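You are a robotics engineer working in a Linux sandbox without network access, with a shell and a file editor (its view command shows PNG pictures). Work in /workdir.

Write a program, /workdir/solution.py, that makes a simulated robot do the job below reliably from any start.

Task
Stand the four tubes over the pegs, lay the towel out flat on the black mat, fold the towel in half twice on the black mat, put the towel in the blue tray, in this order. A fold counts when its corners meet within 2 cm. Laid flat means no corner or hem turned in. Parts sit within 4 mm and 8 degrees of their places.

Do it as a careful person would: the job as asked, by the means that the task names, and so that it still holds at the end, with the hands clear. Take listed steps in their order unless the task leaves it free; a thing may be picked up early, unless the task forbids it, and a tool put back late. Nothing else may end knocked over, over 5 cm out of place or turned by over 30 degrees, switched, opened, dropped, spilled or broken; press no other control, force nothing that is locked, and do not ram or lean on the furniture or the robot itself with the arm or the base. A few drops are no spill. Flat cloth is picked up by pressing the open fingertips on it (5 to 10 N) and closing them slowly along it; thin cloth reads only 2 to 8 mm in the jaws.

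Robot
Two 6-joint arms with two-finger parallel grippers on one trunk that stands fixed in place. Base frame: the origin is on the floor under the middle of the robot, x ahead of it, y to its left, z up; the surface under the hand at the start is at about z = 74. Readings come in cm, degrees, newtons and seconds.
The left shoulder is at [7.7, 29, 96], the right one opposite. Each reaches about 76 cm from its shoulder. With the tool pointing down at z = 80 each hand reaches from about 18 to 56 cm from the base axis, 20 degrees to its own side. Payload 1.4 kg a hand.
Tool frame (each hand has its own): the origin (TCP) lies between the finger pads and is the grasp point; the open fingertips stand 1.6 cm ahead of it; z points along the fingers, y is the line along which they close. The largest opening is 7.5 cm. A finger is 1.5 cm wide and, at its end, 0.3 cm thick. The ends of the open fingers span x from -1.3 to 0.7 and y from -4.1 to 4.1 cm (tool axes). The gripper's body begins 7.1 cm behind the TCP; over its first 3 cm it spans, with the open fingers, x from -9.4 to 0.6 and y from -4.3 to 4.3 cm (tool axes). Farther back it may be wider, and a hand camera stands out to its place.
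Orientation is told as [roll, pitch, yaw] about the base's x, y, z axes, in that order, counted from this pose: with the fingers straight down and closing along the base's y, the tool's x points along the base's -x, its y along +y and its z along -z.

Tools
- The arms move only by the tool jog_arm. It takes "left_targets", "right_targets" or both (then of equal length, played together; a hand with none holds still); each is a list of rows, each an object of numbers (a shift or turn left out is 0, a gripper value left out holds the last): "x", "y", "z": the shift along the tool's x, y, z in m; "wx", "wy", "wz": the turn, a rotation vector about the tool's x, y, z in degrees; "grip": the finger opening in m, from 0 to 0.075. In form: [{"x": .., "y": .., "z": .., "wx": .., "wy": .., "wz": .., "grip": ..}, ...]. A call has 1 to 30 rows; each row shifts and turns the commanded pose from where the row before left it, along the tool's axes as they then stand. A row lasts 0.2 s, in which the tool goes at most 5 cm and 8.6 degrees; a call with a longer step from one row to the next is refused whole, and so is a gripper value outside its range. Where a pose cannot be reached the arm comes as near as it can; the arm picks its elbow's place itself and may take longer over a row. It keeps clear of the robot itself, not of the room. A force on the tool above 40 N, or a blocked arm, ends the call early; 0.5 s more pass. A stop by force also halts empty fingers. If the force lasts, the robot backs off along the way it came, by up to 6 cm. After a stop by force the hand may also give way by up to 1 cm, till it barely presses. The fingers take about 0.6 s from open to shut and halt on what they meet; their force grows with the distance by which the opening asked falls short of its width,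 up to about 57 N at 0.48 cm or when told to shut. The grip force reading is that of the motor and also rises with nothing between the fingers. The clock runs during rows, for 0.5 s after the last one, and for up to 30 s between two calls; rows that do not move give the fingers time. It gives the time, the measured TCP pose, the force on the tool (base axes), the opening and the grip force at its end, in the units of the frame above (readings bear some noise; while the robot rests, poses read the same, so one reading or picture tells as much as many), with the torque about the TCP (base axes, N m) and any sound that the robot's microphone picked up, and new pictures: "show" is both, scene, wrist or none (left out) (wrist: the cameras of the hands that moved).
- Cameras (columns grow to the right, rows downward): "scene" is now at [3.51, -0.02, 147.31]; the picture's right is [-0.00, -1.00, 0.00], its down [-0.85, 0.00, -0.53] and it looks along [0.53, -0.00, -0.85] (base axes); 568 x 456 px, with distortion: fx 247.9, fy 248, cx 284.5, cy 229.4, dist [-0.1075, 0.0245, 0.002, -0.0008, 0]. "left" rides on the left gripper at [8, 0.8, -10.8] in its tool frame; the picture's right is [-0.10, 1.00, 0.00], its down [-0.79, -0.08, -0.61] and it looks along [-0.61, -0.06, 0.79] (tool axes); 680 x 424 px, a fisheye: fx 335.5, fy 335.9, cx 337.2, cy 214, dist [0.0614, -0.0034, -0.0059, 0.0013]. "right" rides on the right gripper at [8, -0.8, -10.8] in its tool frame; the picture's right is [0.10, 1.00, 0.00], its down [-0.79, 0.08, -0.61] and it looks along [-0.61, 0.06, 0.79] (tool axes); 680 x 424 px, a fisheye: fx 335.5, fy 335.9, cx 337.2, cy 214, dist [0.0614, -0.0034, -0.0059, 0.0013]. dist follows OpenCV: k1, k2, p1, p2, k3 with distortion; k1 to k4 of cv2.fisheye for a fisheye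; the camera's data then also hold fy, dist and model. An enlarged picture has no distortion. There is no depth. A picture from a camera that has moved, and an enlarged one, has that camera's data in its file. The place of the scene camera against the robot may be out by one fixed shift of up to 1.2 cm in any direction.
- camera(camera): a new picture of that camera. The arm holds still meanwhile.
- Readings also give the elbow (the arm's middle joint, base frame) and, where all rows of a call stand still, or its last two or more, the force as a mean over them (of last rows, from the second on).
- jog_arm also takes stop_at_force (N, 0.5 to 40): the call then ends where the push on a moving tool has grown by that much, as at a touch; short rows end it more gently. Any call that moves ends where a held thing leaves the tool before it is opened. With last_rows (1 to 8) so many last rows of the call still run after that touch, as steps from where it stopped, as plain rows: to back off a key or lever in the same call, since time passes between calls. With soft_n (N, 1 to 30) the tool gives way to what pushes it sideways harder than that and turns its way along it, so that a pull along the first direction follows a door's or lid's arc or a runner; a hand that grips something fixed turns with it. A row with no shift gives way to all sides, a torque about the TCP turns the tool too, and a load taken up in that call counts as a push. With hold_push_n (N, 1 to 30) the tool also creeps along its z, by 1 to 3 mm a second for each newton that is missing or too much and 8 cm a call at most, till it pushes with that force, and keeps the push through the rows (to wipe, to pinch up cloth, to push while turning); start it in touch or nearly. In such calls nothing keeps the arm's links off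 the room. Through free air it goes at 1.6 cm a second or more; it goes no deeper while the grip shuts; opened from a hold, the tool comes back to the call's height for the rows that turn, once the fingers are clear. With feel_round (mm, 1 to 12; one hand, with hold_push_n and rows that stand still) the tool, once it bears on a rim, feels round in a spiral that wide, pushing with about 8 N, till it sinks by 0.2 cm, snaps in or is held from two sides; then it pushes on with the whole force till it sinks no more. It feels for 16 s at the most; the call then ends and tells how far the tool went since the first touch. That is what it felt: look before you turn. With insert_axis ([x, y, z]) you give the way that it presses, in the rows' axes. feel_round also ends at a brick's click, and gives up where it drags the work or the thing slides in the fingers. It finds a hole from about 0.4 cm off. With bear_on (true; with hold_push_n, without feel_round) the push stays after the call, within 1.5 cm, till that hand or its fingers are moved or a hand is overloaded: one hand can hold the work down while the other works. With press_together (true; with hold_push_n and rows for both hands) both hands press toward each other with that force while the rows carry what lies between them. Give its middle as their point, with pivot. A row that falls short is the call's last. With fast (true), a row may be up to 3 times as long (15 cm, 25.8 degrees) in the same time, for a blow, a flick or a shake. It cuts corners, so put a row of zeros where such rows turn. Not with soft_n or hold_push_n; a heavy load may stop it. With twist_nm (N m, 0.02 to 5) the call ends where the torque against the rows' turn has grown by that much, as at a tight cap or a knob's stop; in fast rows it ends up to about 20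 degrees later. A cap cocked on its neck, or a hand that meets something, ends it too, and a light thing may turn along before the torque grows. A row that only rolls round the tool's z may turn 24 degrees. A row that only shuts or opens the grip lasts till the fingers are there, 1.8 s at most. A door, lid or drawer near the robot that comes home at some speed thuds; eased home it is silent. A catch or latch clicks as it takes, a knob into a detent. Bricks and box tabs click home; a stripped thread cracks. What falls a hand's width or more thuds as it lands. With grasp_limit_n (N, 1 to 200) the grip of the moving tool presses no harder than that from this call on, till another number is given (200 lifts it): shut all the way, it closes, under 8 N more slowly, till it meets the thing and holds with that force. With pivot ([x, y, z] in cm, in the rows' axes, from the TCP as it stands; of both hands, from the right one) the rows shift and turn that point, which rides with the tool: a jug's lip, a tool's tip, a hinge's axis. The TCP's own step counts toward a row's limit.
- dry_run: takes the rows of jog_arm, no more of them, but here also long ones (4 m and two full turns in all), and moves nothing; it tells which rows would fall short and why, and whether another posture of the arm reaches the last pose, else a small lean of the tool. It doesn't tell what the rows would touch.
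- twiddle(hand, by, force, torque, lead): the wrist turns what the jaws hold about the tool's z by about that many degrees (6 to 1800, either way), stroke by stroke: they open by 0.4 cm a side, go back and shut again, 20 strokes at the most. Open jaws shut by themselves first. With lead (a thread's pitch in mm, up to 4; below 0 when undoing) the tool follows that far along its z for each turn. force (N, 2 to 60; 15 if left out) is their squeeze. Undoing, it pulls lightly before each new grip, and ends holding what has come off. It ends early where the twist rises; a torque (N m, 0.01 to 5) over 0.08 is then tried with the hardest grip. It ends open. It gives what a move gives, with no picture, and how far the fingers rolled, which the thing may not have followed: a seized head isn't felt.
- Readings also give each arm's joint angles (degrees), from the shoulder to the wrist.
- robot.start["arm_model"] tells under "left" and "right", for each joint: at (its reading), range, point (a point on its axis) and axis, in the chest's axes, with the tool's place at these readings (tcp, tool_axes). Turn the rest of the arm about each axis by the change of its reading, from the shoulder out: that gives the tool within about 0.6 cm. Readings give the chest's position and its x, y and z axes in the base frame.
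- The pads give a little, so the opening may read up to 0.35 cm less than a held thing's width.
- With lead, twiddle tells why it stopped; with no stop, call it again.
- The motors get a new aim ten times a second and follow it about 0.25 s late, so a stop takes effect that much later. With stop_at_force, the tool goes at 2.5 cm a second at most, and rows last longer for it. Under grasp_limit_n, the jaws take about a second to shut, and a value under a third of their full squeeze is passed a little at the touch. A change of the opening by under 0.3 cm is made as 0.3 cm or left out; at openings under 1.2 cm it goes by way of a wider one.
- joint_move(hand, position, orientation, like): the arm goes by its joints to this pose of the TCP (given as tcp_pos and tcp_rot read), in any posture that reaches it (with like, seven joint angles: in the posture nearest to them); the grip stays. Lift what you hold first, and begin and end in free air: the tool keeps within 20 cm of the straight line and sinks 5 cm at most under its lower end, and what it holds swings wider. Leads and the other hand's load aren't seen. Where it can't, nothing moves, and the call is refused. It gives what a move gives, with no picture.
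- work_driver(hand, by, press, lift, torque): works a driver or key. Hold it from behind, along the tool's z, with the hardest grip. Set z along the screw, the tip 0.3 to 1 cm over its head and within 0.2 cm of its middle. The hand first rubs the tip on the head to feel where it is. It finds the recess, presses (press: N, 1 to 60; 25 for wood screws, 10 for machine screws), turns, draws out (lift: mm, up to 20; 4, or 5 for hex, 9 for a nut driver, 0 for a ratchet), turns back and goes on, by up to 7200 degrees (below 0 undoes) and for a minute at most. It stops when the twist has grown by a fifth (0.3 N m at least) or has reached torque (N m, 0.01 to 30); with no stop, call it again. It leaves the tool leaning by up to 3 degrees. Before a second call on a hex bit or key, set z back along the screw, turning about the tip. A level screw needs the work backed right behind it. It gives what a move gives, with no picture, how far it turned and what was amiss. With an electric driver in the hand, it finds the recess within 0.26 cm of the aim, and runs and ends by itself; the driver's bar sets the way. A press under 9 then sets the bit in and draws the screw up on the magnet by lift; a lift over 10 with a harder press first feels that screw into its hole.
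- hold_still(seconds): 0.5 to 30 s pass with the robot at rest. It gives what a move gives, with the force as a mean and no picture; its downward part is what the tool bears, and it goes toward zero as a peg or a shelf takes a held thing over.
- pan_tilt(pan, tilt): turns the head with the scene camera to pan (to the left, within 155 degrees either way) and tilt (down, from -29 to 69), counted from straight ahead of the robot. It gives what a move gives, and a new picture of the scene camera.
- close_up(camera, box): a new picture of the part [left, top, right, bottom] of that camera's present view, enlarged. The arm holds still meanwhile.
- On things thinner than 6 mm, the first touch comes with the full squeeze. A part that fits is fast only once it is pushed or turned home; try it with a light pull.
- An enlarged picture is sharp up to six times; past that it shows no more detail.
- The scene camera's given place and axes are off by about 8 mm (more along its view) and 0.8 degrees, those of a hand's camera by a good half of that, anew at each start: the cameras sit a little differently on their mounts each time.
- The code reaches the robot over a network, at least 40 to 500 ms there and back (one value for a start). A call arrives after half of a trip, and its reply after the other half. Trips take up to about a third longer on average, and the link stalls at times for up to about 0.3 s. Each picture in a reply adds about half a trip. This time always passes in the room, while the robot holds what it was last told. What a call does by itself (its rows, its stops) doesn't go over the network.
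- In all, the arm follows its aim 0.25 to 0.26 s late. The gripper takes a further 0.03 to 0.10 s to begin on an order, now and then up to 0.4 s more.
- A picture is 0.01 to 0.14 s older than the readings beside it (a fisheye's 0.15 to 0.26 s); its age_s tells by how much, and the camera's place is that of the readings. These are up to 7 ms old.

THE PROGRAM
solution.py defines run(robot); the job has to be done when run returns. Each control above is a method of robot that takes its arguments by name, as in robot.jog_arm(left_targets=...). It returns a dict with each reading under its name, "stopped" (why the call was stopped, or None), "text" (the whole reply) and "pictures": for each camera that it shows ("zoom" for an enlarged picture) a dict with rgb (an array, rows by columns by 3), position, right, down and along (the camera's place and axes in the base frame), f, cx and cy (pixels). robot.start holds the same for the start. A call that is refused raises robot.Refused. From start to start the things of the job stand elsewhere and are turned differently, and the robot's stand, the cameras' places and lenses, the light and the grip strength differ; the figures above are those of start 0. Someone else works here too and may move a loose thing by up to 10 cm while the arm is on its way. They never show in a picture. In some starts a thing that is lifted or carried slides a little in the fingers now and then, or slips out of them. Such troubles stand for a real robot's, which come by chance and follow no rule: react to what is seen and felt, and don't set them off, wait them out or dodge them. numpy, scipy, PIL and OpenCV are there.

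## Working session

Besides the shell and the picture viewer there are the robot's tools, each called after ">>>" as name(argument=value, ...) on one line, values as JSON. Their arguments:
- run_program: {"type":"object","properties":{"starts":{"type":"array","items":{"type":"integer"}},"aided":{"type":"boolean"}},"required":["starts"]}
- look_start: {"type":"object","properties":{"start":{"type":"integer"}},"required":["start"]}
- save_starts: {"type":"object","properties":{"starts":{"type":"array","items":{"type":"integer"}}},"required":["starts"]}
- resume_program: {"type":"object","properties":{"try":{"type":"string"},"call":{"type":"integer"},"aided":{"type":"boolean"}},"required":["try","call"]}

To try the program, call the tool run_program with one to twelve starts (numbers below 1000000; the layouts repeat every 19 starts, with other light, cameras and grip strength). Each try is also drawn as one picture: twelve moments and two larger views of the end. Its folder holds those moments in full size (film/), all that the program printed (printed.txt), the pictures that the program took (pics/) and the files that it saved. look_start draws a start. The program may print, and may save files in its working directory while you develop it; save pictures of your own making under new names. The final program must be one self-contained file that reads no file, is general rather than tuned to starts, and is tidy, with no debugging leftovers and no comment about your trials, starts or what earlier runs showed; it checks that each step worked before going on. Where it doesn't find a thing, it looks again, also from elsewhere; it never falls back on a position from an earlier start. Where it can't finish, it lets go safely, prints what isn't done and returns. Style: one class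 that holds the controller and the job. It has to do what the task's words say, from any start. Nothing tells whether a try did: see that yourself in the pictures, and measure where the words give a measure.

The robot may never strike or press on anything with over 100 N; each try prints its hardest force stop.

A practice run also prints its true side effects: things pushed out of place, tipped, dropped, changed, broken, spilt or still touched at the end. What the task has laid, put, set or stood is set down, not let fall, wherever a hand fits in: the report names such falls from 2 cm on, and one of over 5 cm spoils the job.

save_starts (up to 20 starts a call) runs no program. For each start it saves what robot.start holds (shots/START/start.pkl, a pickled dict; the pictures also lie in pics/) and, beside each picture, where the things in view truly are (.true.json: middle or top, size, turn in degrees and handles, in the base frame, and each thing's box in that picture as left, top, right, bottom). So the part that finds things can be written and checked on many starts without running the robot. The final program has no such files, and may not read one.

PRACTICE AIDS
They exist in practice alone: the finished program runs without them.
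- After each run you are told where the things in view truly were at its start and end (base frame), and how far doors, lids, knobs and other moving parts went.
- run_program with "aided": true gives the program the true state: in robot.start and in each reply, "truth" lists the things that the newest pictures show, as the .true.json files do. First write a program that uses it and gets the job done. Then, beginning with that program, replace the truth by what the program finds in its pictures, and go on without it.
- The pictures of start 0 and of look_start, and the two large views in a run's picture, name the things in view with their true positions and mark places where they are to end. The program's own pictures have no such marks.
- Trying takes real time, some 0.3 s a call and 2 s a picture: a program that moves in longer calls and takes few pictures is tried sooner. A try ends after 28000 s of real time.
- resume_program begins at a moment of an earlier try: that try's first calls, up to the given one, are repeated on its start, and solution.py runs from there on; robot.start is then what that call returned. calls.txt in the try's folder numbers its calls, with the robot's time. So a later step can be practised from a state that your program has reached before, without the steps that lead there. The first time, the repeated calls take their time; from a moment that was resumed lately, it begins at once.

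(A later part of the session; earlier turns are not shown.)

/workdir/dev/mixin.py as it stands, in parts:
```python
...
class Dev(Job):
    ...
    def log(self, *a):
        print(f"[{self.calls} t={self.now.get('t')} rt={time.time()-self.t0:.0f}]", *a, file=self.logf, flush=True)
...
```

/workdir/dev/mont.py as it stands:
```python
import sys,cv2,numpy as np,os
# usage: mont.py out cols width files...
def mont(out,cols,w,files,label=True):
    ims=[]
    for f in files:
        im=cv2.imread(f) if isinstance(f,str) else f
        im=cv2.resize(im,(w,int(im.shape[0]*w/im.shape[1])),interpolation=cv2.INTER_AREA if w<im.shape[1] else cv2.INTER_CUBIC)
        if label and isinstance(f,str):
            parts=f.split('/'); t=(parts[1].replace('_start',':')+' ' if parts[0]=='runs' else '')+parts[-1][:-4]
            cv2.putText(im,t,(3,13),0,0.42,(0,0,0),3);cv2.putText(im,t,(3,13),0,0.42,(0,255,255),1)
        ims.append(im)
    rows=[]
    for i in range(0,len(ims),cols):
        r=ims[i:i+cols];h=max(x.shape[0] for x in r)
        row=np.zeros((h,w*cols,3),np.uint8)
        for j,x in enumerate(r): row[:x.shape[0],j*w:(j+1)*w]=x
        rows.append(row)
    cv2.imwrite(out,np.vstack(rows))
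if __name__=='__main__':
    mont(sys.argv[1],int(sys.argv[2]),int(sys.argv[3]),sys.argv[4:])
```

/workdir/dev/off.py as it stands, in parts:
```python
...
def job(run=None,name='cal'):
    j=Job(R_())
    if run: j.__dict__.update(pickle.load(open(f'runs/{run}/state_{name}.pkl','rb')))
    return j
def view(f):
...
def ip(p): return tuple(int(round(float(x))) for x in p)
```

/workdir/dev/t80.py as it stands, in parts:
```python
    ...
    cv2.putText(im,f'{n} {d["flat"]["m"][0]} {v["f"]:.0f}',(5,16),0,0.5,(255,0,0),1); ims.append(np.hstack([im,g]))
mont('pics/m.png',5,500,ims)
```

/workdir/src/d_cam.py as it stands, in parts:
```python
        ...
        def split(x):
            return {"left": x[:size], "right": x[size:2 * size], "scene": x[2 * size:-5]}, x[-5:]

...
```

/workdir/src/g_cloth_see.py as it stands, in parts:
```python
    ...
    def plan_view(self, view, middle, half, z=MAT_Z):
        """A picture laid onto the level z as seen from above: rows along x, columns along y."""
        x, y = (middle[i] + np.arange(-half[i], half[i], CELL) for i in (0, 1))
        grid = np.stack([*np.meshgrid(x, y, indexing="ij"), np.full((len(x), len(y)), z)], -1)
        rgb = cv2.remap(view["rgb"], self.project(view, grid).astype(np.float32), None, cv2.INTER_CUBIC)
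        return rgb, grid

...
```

```bash
cd /workdir; cat > dev/r4.py <<'EOF'
import sys,glob,json,re,numpy as np
f=lambda v:'('+','.join(f'{x:4.1f}' for x in v)+')'
def pxy(L): return np.linalg.norm(L[:,None,:2]-L[:,:2],axis=2).max()
def pair(L): return np.linalg.norm(L[:,None]-L,axis=2).max()
for r in sorted(glob.glob('/workdir/runs/'+sys.argv[1])):
    n=r.split('start')[1]; passes=0
    for l in open(r+'/log.txt'):
        t=l.split()[1][2:] if l.startswith('[') else ''
        if ' BENCH ' in l: passes+=1
        if ' SAVED tubes' in l: passes=0; print(f'==== {n} tubes at {t}')
        if ' REC ' in l:
            x=json.loads(l.split(' REC ')[1]); x={k:(np.array(v,float) if isinstance(v,list) else v) for k,v in x.items()}; L=x['L']; pic=x['pic'][2:6]
            if x['tag']=='flat':
                F=x['F']; a=x; print(f"== {n}.{x['round']} t={t} passes {passes-1}",x['P'].get('stroker',''),pic,'near',f(F[0][:2]),f(F[1][:2]),'far',f(F[2][:2]),f(F[3][:2]),'miss',x['missing']); passes=0
            elif x['tag']=='fold1': print('  fold1',pic,'mv',f((L[3]-a['L'][3])[:2]),f((L[0]-a['L'][0])[:2]),'| err',f(L[2]-L[3]),f(L[1]-L[0]),'| off',f(x['off'][0][:2]),f(x['off'][1][:2]),round(x['area']))
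            elif L is not None: print(f"  {x['tag']:5}",pic,*[f(L[i]-L[0]) for i in (1,2,3)],f"| {pxy(L):.1f} {pair(L):.1f} | est {x['apart']:.1f} u {x['uneven']:.2f} {x['area']:.0f} tip",f((x['c'][0]-L[0])[:2]),*(['hid',f((x['hidden'][0]-L[0])[:2]),f((x['hidden'][1]-L[0])[:2])] if len(x['hidden']) else []))
        if ' DRAG ' in l: print('      drag',*re.findall(r"'(\w)\w+': \(\[.*?\], \[(.*?), 0.0\]",l.replace('-0.0','0.0')))
        if ' FOLD2 False' in l or ' BLOCKED ' in l: print('   ',l.split('] ',1)[1].strip()[:90],t)
        if ' PINCH ' in l and '-w' in sys.argv: print('   ',re.findall(r'PINCH (\w+)',l),re.findall(r' w ([\d.]+)',l))
EOF
python3 dev/r4.py '148*' | cut -c1-200
```

```text
==== 168 tubes at 282.6
    BLOCKED stopped in row 4 (right hand): the held thing left the tool; the commanded pose is 670.6
== 168.0 t=970.2 passes 12 left 0484 near (28.9,19.2) (27.0,-13.3) far (54.5,17.5) (52.8,-15.5) miss [ 0.01  0.99 -0.22 -0.37]
  fold1 0526 mv (-0.2, 0.1) ( 0.4,-0.9) | err ( 0.7,-0.6, 0.4) ( 0.5,-0.9,-0.2) | off ( 1.2, 0.1) ( 0.2, 0.1) 453
      drag ('l', '-1.2, 0.0')
  fold1 0538 mv (-0.2, 0.2) ( 0.4,-0.9) | err (-0.6,-1.2, 0.2) ( 0.5,-0.9,-0.2) | off (-0.0,-0.2) ( 0.2, 0.1) 449
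  fold2 0584 ( 0.5,-1.2,-0.1) (-0.2, 0.8, 0.4) (-0.5, 1.8, 0.6) | 3.2 3.2 | est 3.0 u 0.74 225 tip (-0.4, 1.6) hid ( 0.0, 0.1) ( 0.4,-0.6)
      drag ('r', '0.6, -1.9')
  fold2 0598 ( 1.1,-3.0,-0.7) ( 0.4,-1.4, 0.0) ( 0.2,-1.3, 0.2) | 3.2 3.3 | est 3.2 u 0.43 222 tip ( 0.5,-1.4) hid (-0.1, 0.0) ( 0.3,-0.7)
    BLOCKED the corners of the twice folded towel do not meet 1155.4
    BLOCKED stopped in row 9 (right hand): the held thing left the tool; the commanded pose is 1239.4
== 168.1 t=2265.4 passes 16 right 1099 near (28.5,20.4) (27.6,-13.0) far (54.2,18.6) (52.8,-14.9) miss [0.77 0.73 0.27 0.09]
  fold1 1140 mv (-0.3, 0.1) (-0.3,-0.3) | err (-0.1,-0.6, 0.2) ( 0.4,-1.1,-0.2) | off ( 0.7, 0.0) ( 0.2,-0.0) 444
      drag ('l', '-0.7, 0.0')
  fold1 1153 mv (-0.6, 0.1) (-0.3,-0.3) | err (-0.2,-0.8, 1.0) ( 0.4,-1.1,-0.1) | off ( 0.2,-0.0) ( 0.2,-0.1) 442
  fold2 1202 ( 0.5,-1.2, 0.2) ( 0.2,-0.2, 0.2) ( 2.5, 0.3, 0.3) | 2.5 2.5 | est 1.6 u 0.50 217 tip (-0.1, 0.2) hid (-0.0, 0.0) ( 0.4,-0.9)
      drag ('r', '0.3, -0.6')
  fold2 1215 ( 0.5,-1.2, 0.2) ( 0.4,-0.5, 0.3) ( 2.7, 0.0, 0.4) | 2.7 2.7 | est 3.2 u 0.42 217 tip ( 2.3,-0.3) hid (-0.0, 0.0) ( 0.4,-0.9)
      drag ('r', '-2.2, 0.7')
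  fold2 1229 (-0.9,-0.7, 0.4) (-1.7, 0.5,-0.2) (-0.0, 0.9, 0.6) | 1.8 1.9 | est 2.8 u 0.87 224 tip (-0.4, 0.7) hid (-0.0, 0.0) ( 0.4,-0.9)
      drag ('r', '-0.3, -0.6')
  fold2 1242 (-1.0,-0.7, 0.4) (-1.9, 0.5,-0.1) (-0.3, 0.6, 0.8) | 2.0 2.0 | est 2.9 u 0.91 223 tip (-0.5, 0.2) hid (-0.0, 0.0) ( 0.4,-0.9)
    BLOCKED the corners of the twice folded towel do not meet 2502.2
    BLOCKED dev abort 2506.3
==== 169 tubes at 212.0
== 169.0 t=714.1 passes 8 right 0475 near (30.6,16.4) (30.4,-16.6) far (55.9,15.3) (55.4,-17.7) miss [0.18 0.81 0.44 0.25]
  fold1 0518 mv (-0.4,-0.0) (-0.1, 0.0) | err (-1.0,-1.4, 0.1) ( 0.3,-0.6, 0.1) | off (-0.7,-0.1) ( 0.1,-0.1) 422
      drag ('l', '0.7, 0.0')
  fold1 0532 mv (-0.3, 0.0) (-0.1, 0.0) | err (-0.6,-1.7, 0.1) ( 0.3,-0.6, 0.2) | off (-0.2,-0.3) ( 0.0,-0.2) 428
  fold2 0584 ( 0.4,-1.2, 0.2) (-0.3, 0.3, 1.1) ( 0.8, 0.2, 0.9) | 1.7 1.9 | est 1.8 u 0.74 230 tip ( 0.4, 0.6) hid (-0.2, 0.2) ( 0.0,-0.9)
      drag ('r', '-0.3, -0.9')
  fold2 0598 ( 0.3,-1.5, 0.1) (-0.7,-0.5, 0.8) ( 0.2,-0.8, 0.8) | 1.5 1.6 | est 1.6 u 0.48 233 tip (-0.1,-0.5) hid (-0.1, 0.2) ( 0.1,-0.9)
  tray  0622 ( 0.3,-1.4, 0.3) (-0.7, 0.9, 0.9) ( 0.1, 0.5, 1.0) | 2.5 2.6 | est 2.2 u 0.48 244 tip (-0.3, 0.8)
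      drag ('l', '0.6, -1.9')
  tray  0637 ( 0.3,-0.1, 0.0) (-0.7, 0.7, 1.3) ( 0.1, 0.4, 1.4) | 1.3 1.8 | est 1.3 u 0.47 233 tip (-0.1, 0.6)
==== 170 tubes at 229.7
    BLOCKED stopped in row 4 (left hand): the held thing left the tool; the commanded pose is  285.6
    BLOCKED stopped in row 1 (left hand): the arm was blocked (forearm on the other arm); the  492.8
== 170.0 t=1096.5 passes 16 left 0621 near (28.7,20.1) (28.2,-13.0) far (54.5,19.4) (53.9,-14.1) miss [ 0.47  0.27  0.4  -0.12]
  fold1 0662 mv (-0.5, 0.1) ( 0.1,-0.1) | err ( 0.0,-0.3, 0.4) (-0.2,-0.3, 0.4) | off ( 0.8, 0.5) (-0.3, 0.2) 442
      drag ('l', '-0.8, 0.0')
  fold1 0675 mv (-0.6, 0.1) ( 0.1,-0.1) | err (-0.4,-0.5, 0.4) (-0.2,-0.3, 0.4) | off ( 0.2, 0.4) (-0.3, 0.1) 446
  fold2 0726 (-0.2,-0.4, 0.1) ( 0.0,-0.9, 0.7) (-0.4, 0.5, 1.4) | 1.5 1.6 | est 1.6 u 0.53 230 tip (-0.6, 0.6) hid (-0.2,-0.1) (-0.2,-0.8)
      drag ('r', '0.5, -0.9')
  fold2 0740 (-0.1,-0.6, 0.1) ( 0.6,-1.6, 0.5) ( 0.2,-0.4, 1.5) | 1.7 1.8 | est 1.8 u 0.34 228 tip (-0.0,-0.4) hid (-0.2,-0.1) (-0.2,-0.8)
  fold2 0758 (-0.1,-0.6, 0.0) ( 0.5,-1.6, 0.5) ( 0.1,-0.4, 1.5) | 1.7 1.7 | est 1.8 u 0.42 226 tip (-0.0,-0.4) hid (-0.2,-0.1) (-0.2,-0.8)
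  fold2 0776 (-0.1,-0.6, 0.0) ( 0.5,-1.6, 0.5) ( 0.1,-0.4, 1.5) | 1.7 1.7 | est 1.8 u 0.45 225 tip (-0.0,-0.4) hid (-0.2,-0.1) (-0.2,-0.8)
    BLOCKED the fingers got no hold of the folded towel 1327.5
== 170.1 t=1538.2 passes 4 right 0894 near (28.5,19.4) (27.1,-13.8) far (54.3,17.6) (52.4,-15.5) miss [ 0.02  0.02  0.07 -0.17]
  fold1 0938 mv ( 0.0, 0.1) ( 0.0, 0.0) | err (-0.4,-1.1, 0.6) ( 0.3,-0.8,-0.2) | off ( 0.1,-0.4) ( 0.2,-0.2) 448
  fold2 0988 ( 0.3,-1.5, 0.0) ( 2.4, 0.9, 0.3) ( 0.3, 0.4, 1.4) | 3.2 3.2 | est 1.6 u 0.49 209 tip ( 0.7, 0.1) hid ( 0.3,-0.0) ( 0.7,-1.1)
      drag ('r', '-0.4, -0.6')
  fold2 1001 ( 0.3,-1.6,-0.1) ( 1.9, 0.3, 0.2) ( 0.0,-0.5, 1.1) | 2.5 2.5 | est 1.4 u 0.41 212 tip ( 0.2,-0.8) hid ( 0.3,-0.0) ( 0.7,-1.1)
  tray  1022 ( 0.3,-1.2, 0.2) ( 1.6, 0.8, 0.3) (-0.3,-0.2, 1.6) | 2.4 2.5 | est 1.8 u 0.61 219 tip (-0.0, 0.6)
      drag ('l', '0.1, -0.4')
  tray  1036 ( 0.3,-1.3, 0.0) ( 1.5, 0.8, 0.3) (-0.5,-0.3, 1.4) | 2.4 2.5 | est 1.6 u 0.55 220 tip (-0.4, 0.4)
      drag ('l', '0.5, -1.3')
  tray  1051 ( 0.3,-1.3, 0.0) ( 1.5, 0.8, 0.3) (-0.5,-0.4, 1.3) | 2.4 2.5 | est 1.2 u 0.56 218 tip (-0.3, 0.2)
==== 171 tubes at 232.0
    BLOCKED stopped in row 4 (right hand): the held thing left the tool; the commanded pose is 525.1
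== 171.0 t=1103.2 passes 14 right 0656 near (30.8,16.0) (30.4,-17.3) far (56.5,15.1) (55.9,-18.1) miss [0.19 0.95 0.73 0.11]
  fold1 0700 mv (-0.1, 0.0) (-0.4,-0.1) | err (-0.1,-1.0, 1.0) (-0.3,-0.6, 0.7) | off (-0.0,-0.2) (-0.6, 0.1) 438
      drag ('r', '0.6, 0.0')
  fold1 0715 mv (-0.1, 0.0) (-0.2,-0.1) | err (-0.1,-1.0, 1.0) ( 0.2,-0.9, 0.3) | off (-0.0,-0.1) (-0.3,-0.2) 438
  fold2 0769 (-0.2,-0.8, 0.3) (-0.5, 0.0, 0.3) ( 0.1, 0.2, 1.1) | 1.0 1.3 | est 1.3 u 0.29 212 tip ( 0.8,-0.0) hid (-0.2, 0.2) (-0.3,-0.8)
  tray  0789 (-0.4,-0.9, 0.4) (-0.6,-0.2, 0.4) ( 0.0,-0.2, 1.1) | 1.0 1.1 | est 1.0 u 0.49 222 tip ( 0.2,-0.0)
==== 172 tubes at 232.6
== 172.0 t=528.8 passes 5 left 0342 near (30.4,11.9) (29.6,-21.5) far (55.9,10.3) (54.3,-22.8) miss [ 0.38  0.54 -0.19 -0.3 ]
  fold1 0383 mv (-0.3, 0.0) ( 0.0,-0.5) | err ( 0.3,-0.6, 0.1) ( 0.2,-0.9, 0.5) | off ( 0.8, 0.0) (-0.4, 0.1) 448
      drag ('l', '-0.8, 0.0')
  fold1 0396 mv (-0.3, 0.0) ( 0.0,-0.5) | err (-0.2,-0.7, 0.1) ( 0.2,-0.9, 0.5) | off ( 0.4,-0.2) (-0.4, 0.1) 447
  fold2 0447 (-0.2,-1.2, 0.0) ( 0.6,-1.0, 0.5) ( 1.0, 1.1, 0.3) | 2.6 2.6 | est 2.4 u 0.95 212 tip ( 1.1, 0.9) hid ( 0.3,-0.2) ( 0.1,-1.0)
      drag ('r', '-1.1, -1.4')
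  fold2 0461 (-0.6,-2.2,-0.1) (-0.3,-2.0, 0.6) (-0.5,-0.6, 0.8) | 2.3 2.3 | est 2.2 u 0.95 225 tip (-0.5,-0.8) hid ( 0.5,-0.1) ( 0.3,-0.9)
      drag ('r', '0.4, -0.1')
  fold2 0474 (-0.6,-2.2,-0.1) (-0.2,-2.0, 0.5) (-0.6,-0.4, 0.9) | 2.3 2.3 | est 3.7 u 1.48 222 tip ( 2.9,-0.9) hid ( 0.5,-0.1) ( 0.3,-0.9)
    BLOCKED the corners of the twice folded towel do not meet 703.2
== 172.1 t=1010.7 passes 5 right 0644 near (30.3,12.2) (29.0,-21.1) far (55.8,10.8) (54.4,-22.7) miss [ 0.21  0.44  0.1  -0.16]
  fold1 0683 mv ( 0.1, 0.3) ( 0.2, 0.2) | err (-0.1,-0.8, 0.5) ( 1.4,-1.0,-0.8) | off ( 0.1, 0.3) ( 1.2, 0.1) 416
      drag ('r', '-1.2, 0.0')
  fold1 0696 mv ( 0.1, 0.3) ( 0.0, 0.1) | err ( 0.0,-0.9, 0.6) ( 0.8,-1.0,-0.2) | off ( 0.1, 0.2) (-0.1,-0.1) 435
  fold2 0747 ( 0.2,-1.0, 0.0) ( 0.3,-1.2, 0.5) (-0.1,-0.9, 0.3) | 1.2 1.3 | est 1.0 u 0.39 220 tip ( 0.1,-1.1) hid ( 0.2,-0.4) ( 0.2,-1.4)
  tray  0768 ( 0.0,-0.7, 0.3) ( 0.1,-1.0, 0.6) (-0.4,-1.2, 0.5) | 1.3 1.4 | est 0.3 u 0.50 222 tip (-0.5,-0.6)
==== 173 tubes at 322.7
    BLOCKED stopped in row 3 (right hand): the force on the tool passed its limit at 40 N (the 992.5
== 173.0 t=1192.9 passes 13 right 0586 near (31.8,17.5) (31.0,-15.6) far (57.3,16.3) (56.3,-16.6) miss [ 0.42  0.17  0.51 -0.18]
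  fold1 0630 mv (-0.2, 0.0) ( 0.2,-0.2) | err (-0.2,-1.1, 0.2) ( 0.3,-0.5,-0.1) | off ( 0.3,-0.5) ( 0.2, 0.3) 439
  fold2 0682 ( 0.6,-0.8,-0.2) ( 0.3,-0.4, 0.2) ( 1.9, 0.2, 0.4) | 1.9 2.0 | est 1.3 u 0.55 220 tip ( 1.5,-0.1) hid ( 0.2, 0.1) ( 0.6,-0.5)
  tray  0702 ( 0.3,-0.8,-0.2) ( 0.1,-0.2, 0.1) ( 1.9,-0.2, 0.4) | 1.9 2.0 | est 0.6 u 1.55 228 tip ( 0.9,-0.7)
    BLOCKED the corners of the twice folded towel do not meet 1386.8
== 173.1 t=1792.1 passes 5 left 0902 near (32.5,17.6) (32.1,-15.5) far (57.7,16.4) (57.2,-16.6) miss [ 0.35  0.36  0.38 -0.27]
  fold1 0944 mv (-0.2, 0.1) ( 0.2,-0.4) | err ( 0.1,-0.9, 1.1) ( 0.5,-1.1,-0.3) | off (-0.0,-0.2) ( 0.1,-0.2) 436
  fold2 0997 ( 0.3,-1.1,-0.2) (-0.2, 0.2, 0.0) (-1.3, 1.6, 0.3) | 3.1 3.2 | est 3.2 u 0.87 229 tip (-0.2, 1.3) hid ( 0.3, 0.0) ( 0.5,-1.0)
      drag ('r', '-0.2, -0.7')
  fold2 1011 ( 0.3,-1.4,-0.1) (-0.3,-0.4,-0.1) (-1.7, 1.0, 0.4) | 3.1 3.2 | est 2.9 u 0.79 232 tip (-0.2, 0.5) hid ( 0.3, 0.0) ( 0.5,-1.0)
      drag ('r', '-0.4, -0.4')
  fold2 1025 ( 0.2,-1.4,-0.1) (-0.4,-0.4,-0.1) (-2.0, 0.7, 0.4) | 3.0 3.1 | est 2.8 u 0.80 234 tip (-0.5, 0.1) hid ( 0.3, 0.0) ( 0.5,-1.0)
    BLOCKED the corners of the twice folded towel do not meet 1998.8
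    BLOCKED stopped in row 4 (left hand): the held thing left the tool; the commanded pose is  2150.1
== 173.2 t=2377.8 passes 6 right 1189 near (31.2,17.6) (31.6,-15.3) far (56.8,16.8) (56.7,-16.3) miss [0.35 0.15 0.37 0.16]
  fold1 1229 mv ( 0.6, 0.4) (-0.3, 0.2) | err ( 0.1,-0.5, 0.1) ( 1.2,-0.1, 0.7) | off ( 0.6, 0.4) ( 0.9, 0.3) 421
      drag ('l', '-0.6, 0.0') ('r', '-0.9, 0.0')
  fold1 1243 mv ( 0.5, 0.5) (-0.3, 0.2) | err (-0.6,-0.7, 0.0) ( 0.1, 0.1, 0.6) | off (-0.1, 0.3) (-0.1, 0.2) 424
  fold2 1295 ( 0.5,-0.3, 0.5) (-0.1,-0.2, 0.7) ( 2.1, 0.4, 0.8) | 2.3 2.3 | est 4.8 u 2.50 215 tip ( 4.8, 0.4) hid ( 0.1, 0.4) ( 0.2,-0.2)
    BLOCKED the corners of the twice folded towel do not meet 2558.3
    BLOCKED dev abort 2562.4
==== 174 tubes at 266.5
    BLOCKED stopped in row 4 (left hand): the held thing left the tool; the commanded pose is  443.0
== 174.0 t=641.7 passes 7 left 0386 near (27.2,16.8) (27.9,-16.5) far (52.2,16.9) (53.3,-16.4) miss [ 0.21  0.46 -0.1  -0.17]
  fold1 0429 mv ( 0.7, 0.6) (-0.1, 0.3) | err (-0.3,-0.8, 0.4) ( 0.3,-0.5, 0.4) | off ( 0.3,-0.1) ( 0.0, 0.3) 445
  fold2 0476 ( 0.2,-0.5, 0.2) (-0.0,-1.1, 0.3) (-0.8, 0.1, 0.7) | 1.4 1.5 | est 1.3 u 0.65 226 tip (-0.6,-0.2) hid (-0.0, 0.1) ( 0.2,-0.5)
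  tray  0496 ( 0.1,-0.4, 0.3) (-0.1,-0.2, 0.3) (-0.9, 0.4, 0.5) | 1.3 1.3 | est 0.3 u 0.69 232 tip (-0.7, 0.5)
==== 175 tubes at 249.9
    BLOCKED stopped in row 5 (left hand): the held thing left the tool; the commanded pose is  306.6
    BLOCKED a pose was out of reach 470.9
    BLOCKED stopped in row 8 (left hand): the arm was blocked (arm near the other arm); the co 960.9
    BLOCKED stopped in row 4 (left hand): the force on the tool passed its limit at 48 N (the  1252.1
== 175.0 t=1416.4 passes 22 right 0754 near (31.2,17.1) (31.8,-15.9) far (56.6,17.4) (57.3,-15.9) miss [-0.17  1.17  0.55  0.11]
  fold1 0800 mv ( 0.6, 0.5) (-0.7,-0.1) | err (-0.6,-1.1, 0.4) (-0.5,-0.1, 0.1) | off (-0.1, 0.2) (-0.6, 0.3) 435
      drag ('r', '0.6, 0.0')
  fold1 0814 mv ( 0.6, 0.5) (-0.6,-0.1) | err (-0.6,-1.1, 0.4) (-0.1, 0.1, 0.1) | off (-0.1, 0.2) (-0.1, 0.2) 430
  fold2 0865 (-0.3,-0.1, 0.2) ( 0.5,-1.3,-0.2) ( 0.5,-0.6, 0.8) | 1.4 1.5 | est 1.5 u 0.58 220 tip ( 0.5,-0.4) hid (-0.0,-0.1) ( 0.0,-0.7)
      drag ('r', '-0.5, 0.0')
  fold2 0878 (-0.3,-0.1, 0.2) ( 0.4,-1.4,-0.2) ( 0.0,-0.6, 1.1) | 1.5 1.6 | est 2.8 u 0.46 217 tip ( 0.1,-0.5) hid (-0.0,-0.1) ( 0.0,-0.7)
      drag ('r', '0.0, 0.9')
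  fold2 0891 (-0.3, 0.1, 0.1) ( 0.3,-0.8,-0.4) ( 0.1, 0.1, 0.7) | 1.1 1.4 | est 1.1 u 0.57 217 tip (-0.1, 0.2) hid (-0.1,-0.1) (-0.1,-0.7)
  tray  0911 (-0.4,-0.3, 0.1) ( 0.0,-1.3,-0.2) (-0.2,-1.4, 0.9) | 1.4 1.7 | est 0.3 u 0.60 225 tip (-0.1,-1.0)
==== 176 tubes at 322.4
== 176.0 t=873.4 passes 8 left 0411 near (27.8,16.4) (27.1,-17.3) far (53.5,15.0) (52.3,-18.4) miss [ 0.52  0.55  0.16 -0.33]
  fold1 0452 mv (-0.4, 0.0) (-0.6,-0.2) | err (-0.6,-0.3, 1.4) (-0.7,-0.8, 0.6) | off (-0.4, 0.2) (-1.1, 0.0) 438
      drag ('r', '1.1, 0.0')
  fold1 0465 mv (-0.5, 0.0) (-0.3,-0.1) | err (-0.5,-0.4, 1.3) (-0.1,-1.0, 0.1) | off (-0.5, 0.1) (-0.4,-0.1) 437
  fold2 0519 (-0.4,-1.1, 0.0) (-1.2, 0.2,-0.1) (-0.4, 1.1, 0.7) | 2.2 2.3 | est 2.1 u 0.63 227 tip (-0.4, 0.9) hid ( 0.1,-0.1) (-0.1,-1.0)
      drag ('r', '-0.3, -1.1')
  fold2 0533 (-0.3,-1.2, 0.0) (-1.2, 0.1,-0.1) (-0.8, 0.3, 0.5) | 1.6 1.7 | est 1.8 u 0.44 226 tip (-0.8,-0.1) hid ( 0.1,-0.1) (-0.1,-1.0)
  tray  0553 (-0.5,-1.1, 0.1) (-1.4, 0.0,-0.2) (-1.1, 0.2, 0.6) | 1.4 1.5 | est 1.5 u 0.61 230 tip (-1.2, 0.5)
      drag ('l', '0.1, -0.6')
  tray  0567 (-0.5,-1.1, 0.2) (-1.4, 0.1,-0.1) (-1.1, 0.3, 0.7) | 1.5 1.6 | est 1.5 u 0.55 230 tip (-1.2, 0.5)
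==== 177 tubes at 259.8
== 177.0 t=685.4 passes 7 right 0373 near (31.9,17.0) (30.8,-15.9) far (57.5,15.6) (56.2,-17.6) miss [ 0.23  0.38 -0.12 -0.12]
  fold1 0415 mv (-0.1, 0.1) ( 0.0,-0.1) | err (-0.4,-0.5, 0.5) (-0.1,-0.9, 1.0) | off ( 0.4, 0.3) (-0.9, 0.1) 430
      drag ('r', '0.9, 0.0')
  fold1 0429 mv (-0.1, 0.1) ( 0.2, 0.0) | err (-0.4,-0.5, 0.5) ( 0.5,-1.1, 0.2) | off ( 0.4, 0.2) (-0.4, 0.2) 426
  fold2 0479 (-0.0,-1.1, 0.4) ( 0.1,-0.5, 0.5) (-0.1, 0.5, 1.2) | 1.6 1.8 | est 1.3 u 0.41 214 tip (-0.2, 0.1) hid (-0.1,-0.1) (-0.3,-0.7)
  tray  0499 (-0.4,-0.8, 0.8) (-0.1,-0.4, 0.9) (-0.4, 0.2, 1.6) | 1.0 1.7 | est 0.8 u 0.59 221 tip (-0.5, 0.2)
==== 178 tubes at 233.7
== 178.0 t=552.8 passes 6 left 0331 near (29.1,20.2) (29.9,-13.3) far (54.8,20.0) (55.4,-13.1) miss [ 0.51  0.36  0.04 -0.06]
  fold1 0375 mv (-0.4, 0.1) ( 0.2,-0.3) | err (-0.3, 0.0, 0.7) (-1.4, 0.2, 0.6) | off ( 0.3, 0.6) (-1.4, 0.5) 438
      drag ('l', '0.0, -0.5') ('r', '1.3, -0.5')
  fold1 0389 mv (-0.4, 0.1) ( 0.3,-0.1) | err (-0.3,-0.7, 0.7) ( 0.1,-0.8,-0.3) | off ( 0.4, 0.1) ( 0.4,-0.2) 453
  fold2 0436 ( 0.0,-0.8, 0.0) (-0.2,-0.1, 0.6) ( 1.6, 2.0, 0.5) | 3.2 3.3 | est 2.7 u 0.78 223 tip ( 0.9, 1.8) hid (-0.4, 0.3) ( 0.2,-0.8)
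      drag ('r', '-1.0, -1.8')
  fold2 0449 (-0.4,-2.7, 0.0) (-1.4,-2.5, 0.1) ( 0.1,-0.5, 0.6) | 2.9 2.9 | est 3.0 u 0.70 240 tip (-0.3,-0.8) hid (-0.4, 0.4) ( 0.2,-0.7)
      drag ('r', '-0.6, 0.0')
  fold2 0462 (-0.4,-2.7, 0.0) (-1.7,-2.5, 0.2) (-0.5,-0.6, 0.7) | 3.0 3.0 | est 3.1 u 0.81 243 tip (-1.0,-0.9) hid (-0.4, 0.4) ( 0.2,-0.7)
    BLOCKED the corners of the twice folded towel do not meet 731.6
== 178.1 t=1090.2 passes 6 right 0647 near (30.7,19.3) (29.4,-13.9) far (56.2,17.6) (55.0,-15.3) miss [ 0.77  0.22  0.34 -0.06]
  fold1 0687 mv (-0.5, 0.2) ( 1.3,-0.3) | err (-0.2,-0.8, 0.3) (-0.3,-0.6, 0.6) | off ( 0.2,-0.0) (-0.4, 0.1) 438
  fold2 0739 (-0.3,-0.6, 0.3) ( 0.2, 4.7, 1.9) ( 2.8, 6.7, 1.2) | 7.9 8.0 | est 5.8 u 2.15 203 tip ( 1.2, 1.0) hid (-0.1, 0.1) (-0.3,-0.6)
    BLOCKED the corners of the twice folded towel do not meet 1218.5
== 178.2 t=1572.4 passes 6 left 0930 near (29.2,19.7) (30.4,-13.6) far (54.6,19.8) (55.8,-13.2) miss [ 0.4   0.58  0.11 -0.25]
  fold1 0972 mv (-0.7, 0.1) (-0.5,-0.3) | err (-0.6,-0.5, 0.1) (-0.3,-0.4, 1.1) | off (-0.0, 0.3) (-1.1, 0.1) 428
      drag ('r', '1.1, 0.0')
  fold1 0984 mv (-0.7, 0.1) (-0.1,-0.1) | err (-0.5,-0.7, 0.1) ( 0.4,-0.8, 0.2) | off ( 0.0, 0.2) (-0.0,-0.1) 436
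  fold2 1034 ( 0.1,-0.6, 0.3) (-1.1, 0.7, 0.2) ( 0.6, 1.2, 0.3) | 1.9 1.9 | est 1.9 u 0.63 216 tip ( 0.1, 1.0) hid (-0.2, 0.2) ( 0.0,-0.7)
      drag ('r', '-0.5, -0.9')
  fold2 1048 ( 0.2,-0.7, 0.2) (-1.4, 0.0, 0.2) (-0.1, 0.3, 0.5) | 1.7 1.7 | est 3.1 u 0.68 219 tip ( 0.1,-0.0) hid ( 0.0, 0.2) ( 0.2,-0.7)
      drag ('r', '-0.7, 0.8')
  fold2 1061 ( 0.1,-0.7, 0.3) (-1.7, 0.2, 0.2) (-0.8, 0.9, 0.5) | 2.0 2.0 | est 2.0 u 0.92 223 tip (-0.9, 0.7) hid (-0.1, 0.2) ( 0.1,-0.7)
      drag ('r', '0.2, -0.8')
  fold2 1074 ( 0.3,-1.1, 0.0) (-1.5,-0.3, 0.2) (-0.6, 0.2, 0.6) | 2.0 2.0 | est 2.2 u 0.76 221 tip ( 0.4,-0.2) hid ( 0.0, 0.2) ( 0.2,-0.7)
    BLOCKED the corners of the twice folded towel do not meet 1770.2
    BLOCKED dev abort 2303.3
==== 179 tubes at 289.9
== 179.0 t=554.2 passes 4 right 0291 near (28.6,17.1) (29.6,-16.1) far (54.5,18.2) (55.5,-15.3) miss [0.48 0.   0.04 0.39]
    BLOCKED stopped in row 1 (left hand): the held thing left the tool; the commanded pose is  593.9
== 179.1 t=883.0 passes 4 left 0446 near (29.2,17.1) (28.7,-16.3) far (54.8,16.4) (54.4,-17.0) miss [ 0.09  0.18  0.33 -0.28]
  fold1 0488 mv (-0.2,-0.1) ( 0.1,-0.2) | err ( 0.5,-0.3, 0.3) ( 0.0,-0.5, 0.1) | off ( 0.9, 0.1) (-0.4, 0.1) 459
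      drag ('l', '-0.9, 0.0')
  fold1 0501 mv (-0.2,-0.1) ( 0.1,-0.2) | err (-0.5,-0.6, 0.4) ( 0.0,-0.6, 0.0) | off ( 0.0,-0.0) (-0.4, 0.1) 452
  fold2 0550 ( 0.0,-1.1,-0.1) ( 0.7,-1.9, 0.1) ( 2.0, 0.2, 0.2) | 2.5 2.5 | est 3.9 u 0.71 224 tip ( 1.2,-0.2) hid ( 0.0,-0.0) (-0.2,-0.8)
      drag ('r', '-0.9, 0.3')
  fold2 0563 (-0.2,-0.9, 0.2) ( 0.3,-1.6, 0.4) ( 1.1, 0.5, 0.4) | 2.2 2.2 | est 5.9 u 0.80 219 tip ( 0.4, 0.2) hid ( 0.1, 0.1) (-0.1,-0.7)
    BLOCKED the corners of the twice folded towel do not meet 1072.0
== 179.2 t=1395.3 passes 5 right 0704 near (29.7,17.1) (30.3,-16.4) far (55.7,17.2) (56.2,-16.2) miss [ 0.22  0.35  0.51 -0.34]
  fold1 0749 mv ( 0.6, 0.4) ( 0.0, 0.1) | err (-0.6,-0.5, 0.1) (-0.1,-0.4, 0.5) | off ( 0.1, 0.2) (-0.5, 0.4) 448
      drag ('r', '0.5, 0.0')
  fold1 0762 mv ( 0.6, 0.4) ( 0.1, 0.2) | err (-0.6,-0.5, 0.1) ( 0.2,-0.5, 0.3) | off ( 0.1, 0.1) (-0.3, 0.4) 449
  fold2 0812 (-0.3,-0.6, 0.1) ( 0.4,-1.9, 0.2) (-0.2,-0.5, 0.7) | 1.9 2.0 | est 4.7 u 0.56 226 tip (-0.2,-0.9) hid (-0.3,-0.1) (-0.4,-0.5)
    BLOCKED the corners of the twice folded towel do not meet 1577.3
    BLOCKED stopped in row 12 (left hand): the arm was blocked (arm near the other arm); the c 1768.5
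    BLOCKED dev abort 2356.8
```

```bash
cd /workdir; cat > dev/t90.py <<'EOF'
from off import *
# usage: t90.py run 'no:pic,no:pic..' cols
run=sys.argv[1]; ims=[]
def recs_of(no):
    d={}
    for l in open(f'runs/{run}_start{no}/log.txt'):
        if ' REC ' in l:
            x=json.loads(l.split(' REC ')[1]); d[x['pic'][2:6]]=x
    return d
for item in sys.argv[2].split(','):
    no,pic=item.split(':'); x=recs_of(no)[pic]; j=job(f'{run}_start{no}','tubes'); v=view(f'runs/{run}_start{no}/'+x['pic']+'.png'); L=np.array(x['L'])
    CELL=0.03; mid=L[0]+[4.5,5,0]; rgb,grid=j.plan_view(v,mid,(8,8.5),75.0); CELL=0.1
    im=np.clip(rgb[::-1,::-1,::-1]*0.9,0,255).astype(np.uint8).copy(); H,W=im.shape[:2]; P=lambda p: ip((W-1-(p[1]-grid[0,0,1])/0.03,H-1-(p[0]-grid[0,0,0])/0.03))
    for i,p in enumerate(L): cv2.circle(im,P(p),4,(255,0,0),1); cv2.putText(im,str(i+1),P(p),0,0.5,(255,128,0),1)
    for i,p in enumerate(x.get('c',[])): cv2.drawMarker(im,P(p),(0,255,255) if i==0 else (0,255,0),cv2.MARKER_TILTED_CROSS,10,1)
    cv2.putText(im,f"{item} {x['tag']} {x['P'].get('stroker','')}",(3,16),0,0.6,(0,255,255),2); ims.append(im)
c=int(sys.argv[3]); ims+=[np.zeros_like(ims[0])]*(-len(ims)%c); h,w=ims[0].shape[:2]; ims=[cv2.resize(i,(w,h)) for i in ims]
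cv2.imwrite('pics/m.png',np.vstack([np.hstack(ims[i:i+c]) for i in range(0,len(ims),c)]))
EOF
python3 dev/t90.py 148 168:0584,168:0598,168:1202,168:1229,172:0447,172:0461,178:0436,178:0449,173:0997,173:1295,170:0988,170:1001 4
```

```text
(no output)
```

View /workdir/pics/m.png

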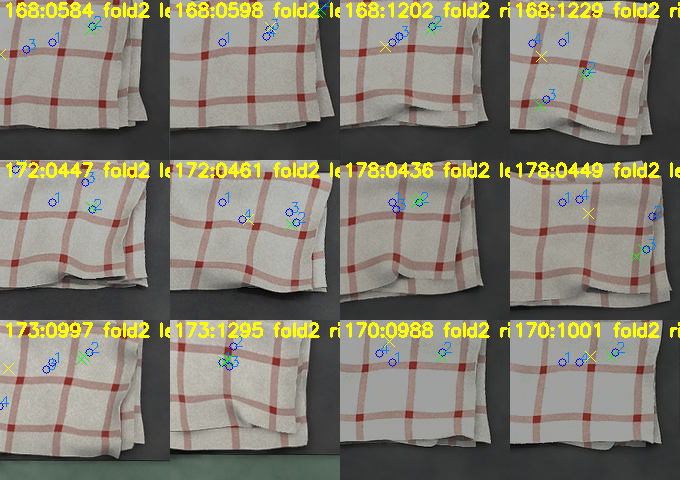

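```bash
cd /workdir; sed -i 's/CELL=0.03; mid/import off; off.CELL=0.035; mid/; s/75.0); CELL=0.1/75.0); off.CELL=0.1/; s#/0.03,#/0.035,#; s#/0.03))#/0.035))#' dev/t90.py; python3 dev/t90.py 148 168:0584,168:0598,168:1202,168:1229,172:0447,172:0461,178:0436,178:0449,173:0997,173:1295,170:0988,170:1001 4
```

```text
(no output)
```

View /workdir/pics/m.png

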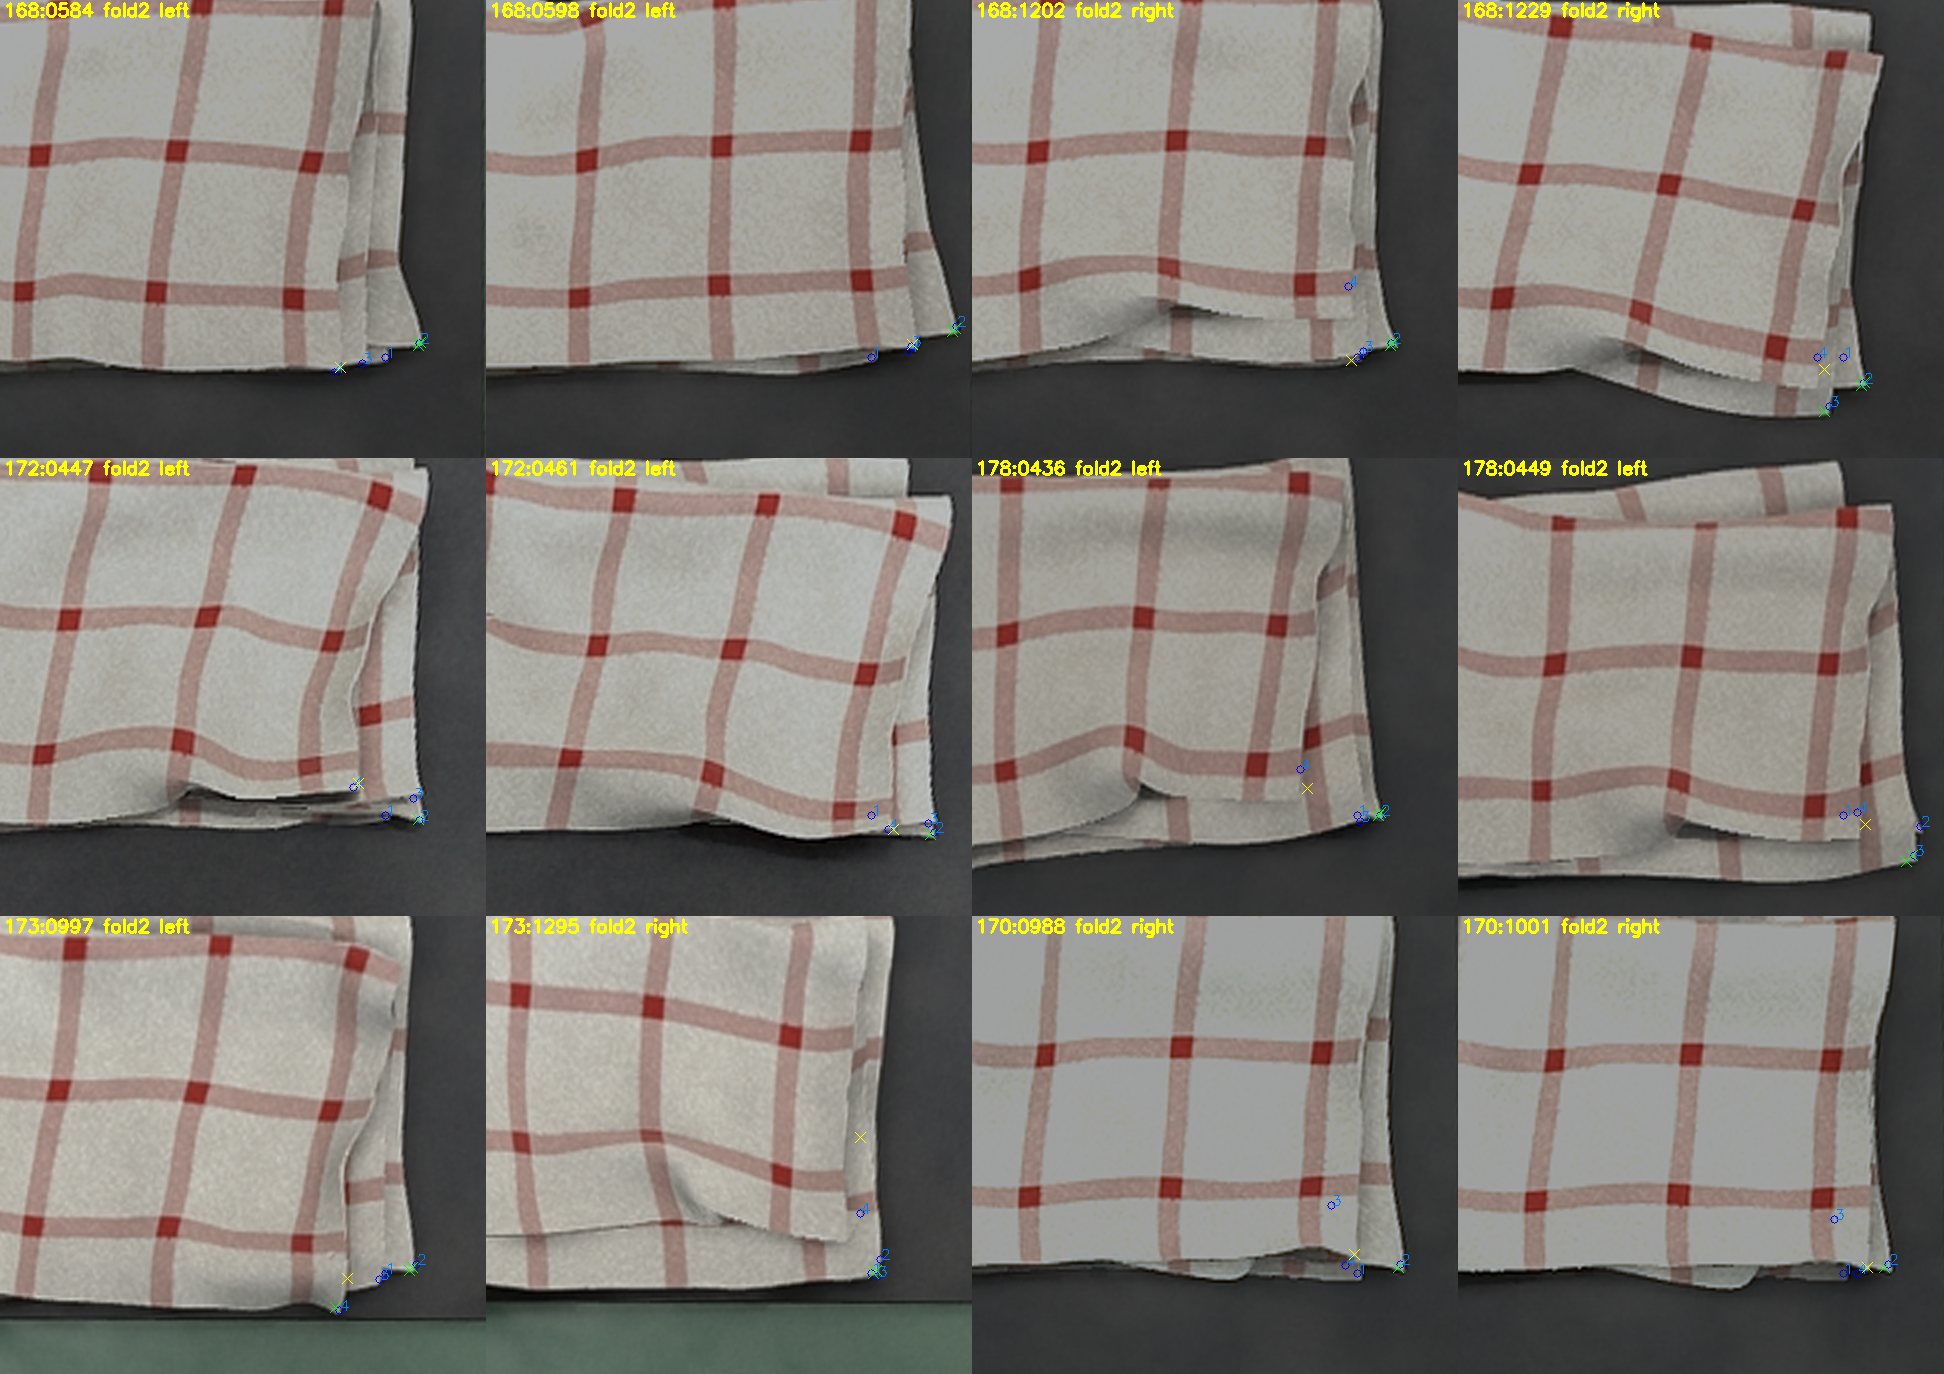

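```bash
cd /workdir; ls -t dev | head -70 | tr '\n' ' '; echo; grep -l "fold_second\|def fold2\|HAND2" dev/*.py | xargs ls -lt | head -30; ls runs | awk -F_ '{print $1}' | uniq -c | tail -32 | tr '\n' ';'
```

```text
t90.py r4.py off.py job.py t84.py t83.py t81.py e82.py e81.py t82.py e80.py t80.py src_147 t72.py r3.py bench3.py ed147.py src_146 t71.py t70.py e52.py f3.py st.py e51.py e50.py fake.py t63.py bench2.py src_132 e49.py e48.py e47.py f2.py t62.py t61.py e46.py t60.py r2.py e45.py bench.py t55.py t54.py t53.py t52.py t51.py t50.py p2.py p1.py t47.py t46.py t45.py lib4.py t44.py lib3.py t43.py t42.py fshow.sh t41.py t40.py packs.py recs.py build.sh t32.py t31.py plans.py e44.py mixin.py t30.py e43.py lib2.py 
-rw-r--r-- 1 agent agent  3088 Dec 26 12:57 dev/job.py
-rw-r--r-- 1 agent agent  3610 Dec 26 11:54 dev/bench3.py
-rw-r--r-- 1 agent agent 16486 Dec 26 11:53 dev/ed147.py
-rw-r--r-- 1 agent agent  2403 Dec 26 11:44 dev/f3.py
-rw-r--r-- 1 agent agent  3327 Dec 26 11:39 dev/e51.py
-rw-r--r-- 1 agent agent   676 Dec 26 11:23 dev/e50.py
-rw-r--r-- 1 agent agent  2501 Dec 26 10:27 dev/bench2.py
-rw-r--r-- 1 agent agent  1072 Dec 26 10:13 dev/e49.py
-rw-r--r-- 1 agent agent   936 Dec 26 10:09 dev/e48.py
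-rw-r--r-- 1 agent agent  1226 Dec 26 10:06 dev/e47.py
-rw-r--r-- 1 agent agent   865 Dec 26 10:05 dev/f2.py
-rw-r--r-- 1 agent agent  1784 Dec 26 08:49 dev/bench.py
-rw-r--r-- 1 agent agent 12834 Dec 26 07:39 dev/p1.py
-rw-r--r-- 1 agent agent 19887 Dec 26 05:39 dev/e43.py
-rw-r--r-- 1 agent agent 19661 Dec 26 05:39 dev/lib2.py
-rw-r--r-- 1 agent agent 19802 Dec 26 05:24 dev/e42.py
-rw-r--r-- 1 agent agent 18043 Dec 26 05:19 dev/e41.py
-rw-r--r-- 1 agent agent 16820 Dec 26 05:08 dev/e40.py
-rw-r--r-- 1 agent agent 14401 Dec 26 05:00 dev/e39.py
-rw-r--r-- 1 agent agent 12298 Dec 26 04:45 dev/e36.py
-rw-r--r-- 1 agent agent 11949 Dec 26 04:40 dev/e38.py
-rw-r--r-- 1 agent agent  9701 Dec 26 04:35 dev/e37.py
-rw-r--r-- 1 agent agent  9117 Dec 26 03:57 dev/e33.py
-rw-r--r-- 1 agent agent  8872 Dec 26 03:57 dev/foldlib.py
-rw-r--r-- 1 agent agent  8319 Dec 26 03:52 dev/e32.py
-rw-r--r-- 1 agent agent  6143 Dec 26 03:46 dev/e31.py
-rw-r--r-- 1 agent agent  3632 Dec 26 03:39 dev/e30.py
-rw-r--r-- 1 agent agent   305 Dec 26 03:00 dev/e28.py
      1 117;      1 118;      1 119;      1 120;      1 121;      1 122;      1 123;      1 124;      1 125;      1 126;      1 127;      1 128;      1 129;     12 130;      1 131;     12 132;      1 133;      1 134;      1 135;      1 136;      1 137;      1 138;      1 139;      1 140;     12 141;      1 142;      1 143;      1 144;      1 145;      1 146;     12 147;     12 148;
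```

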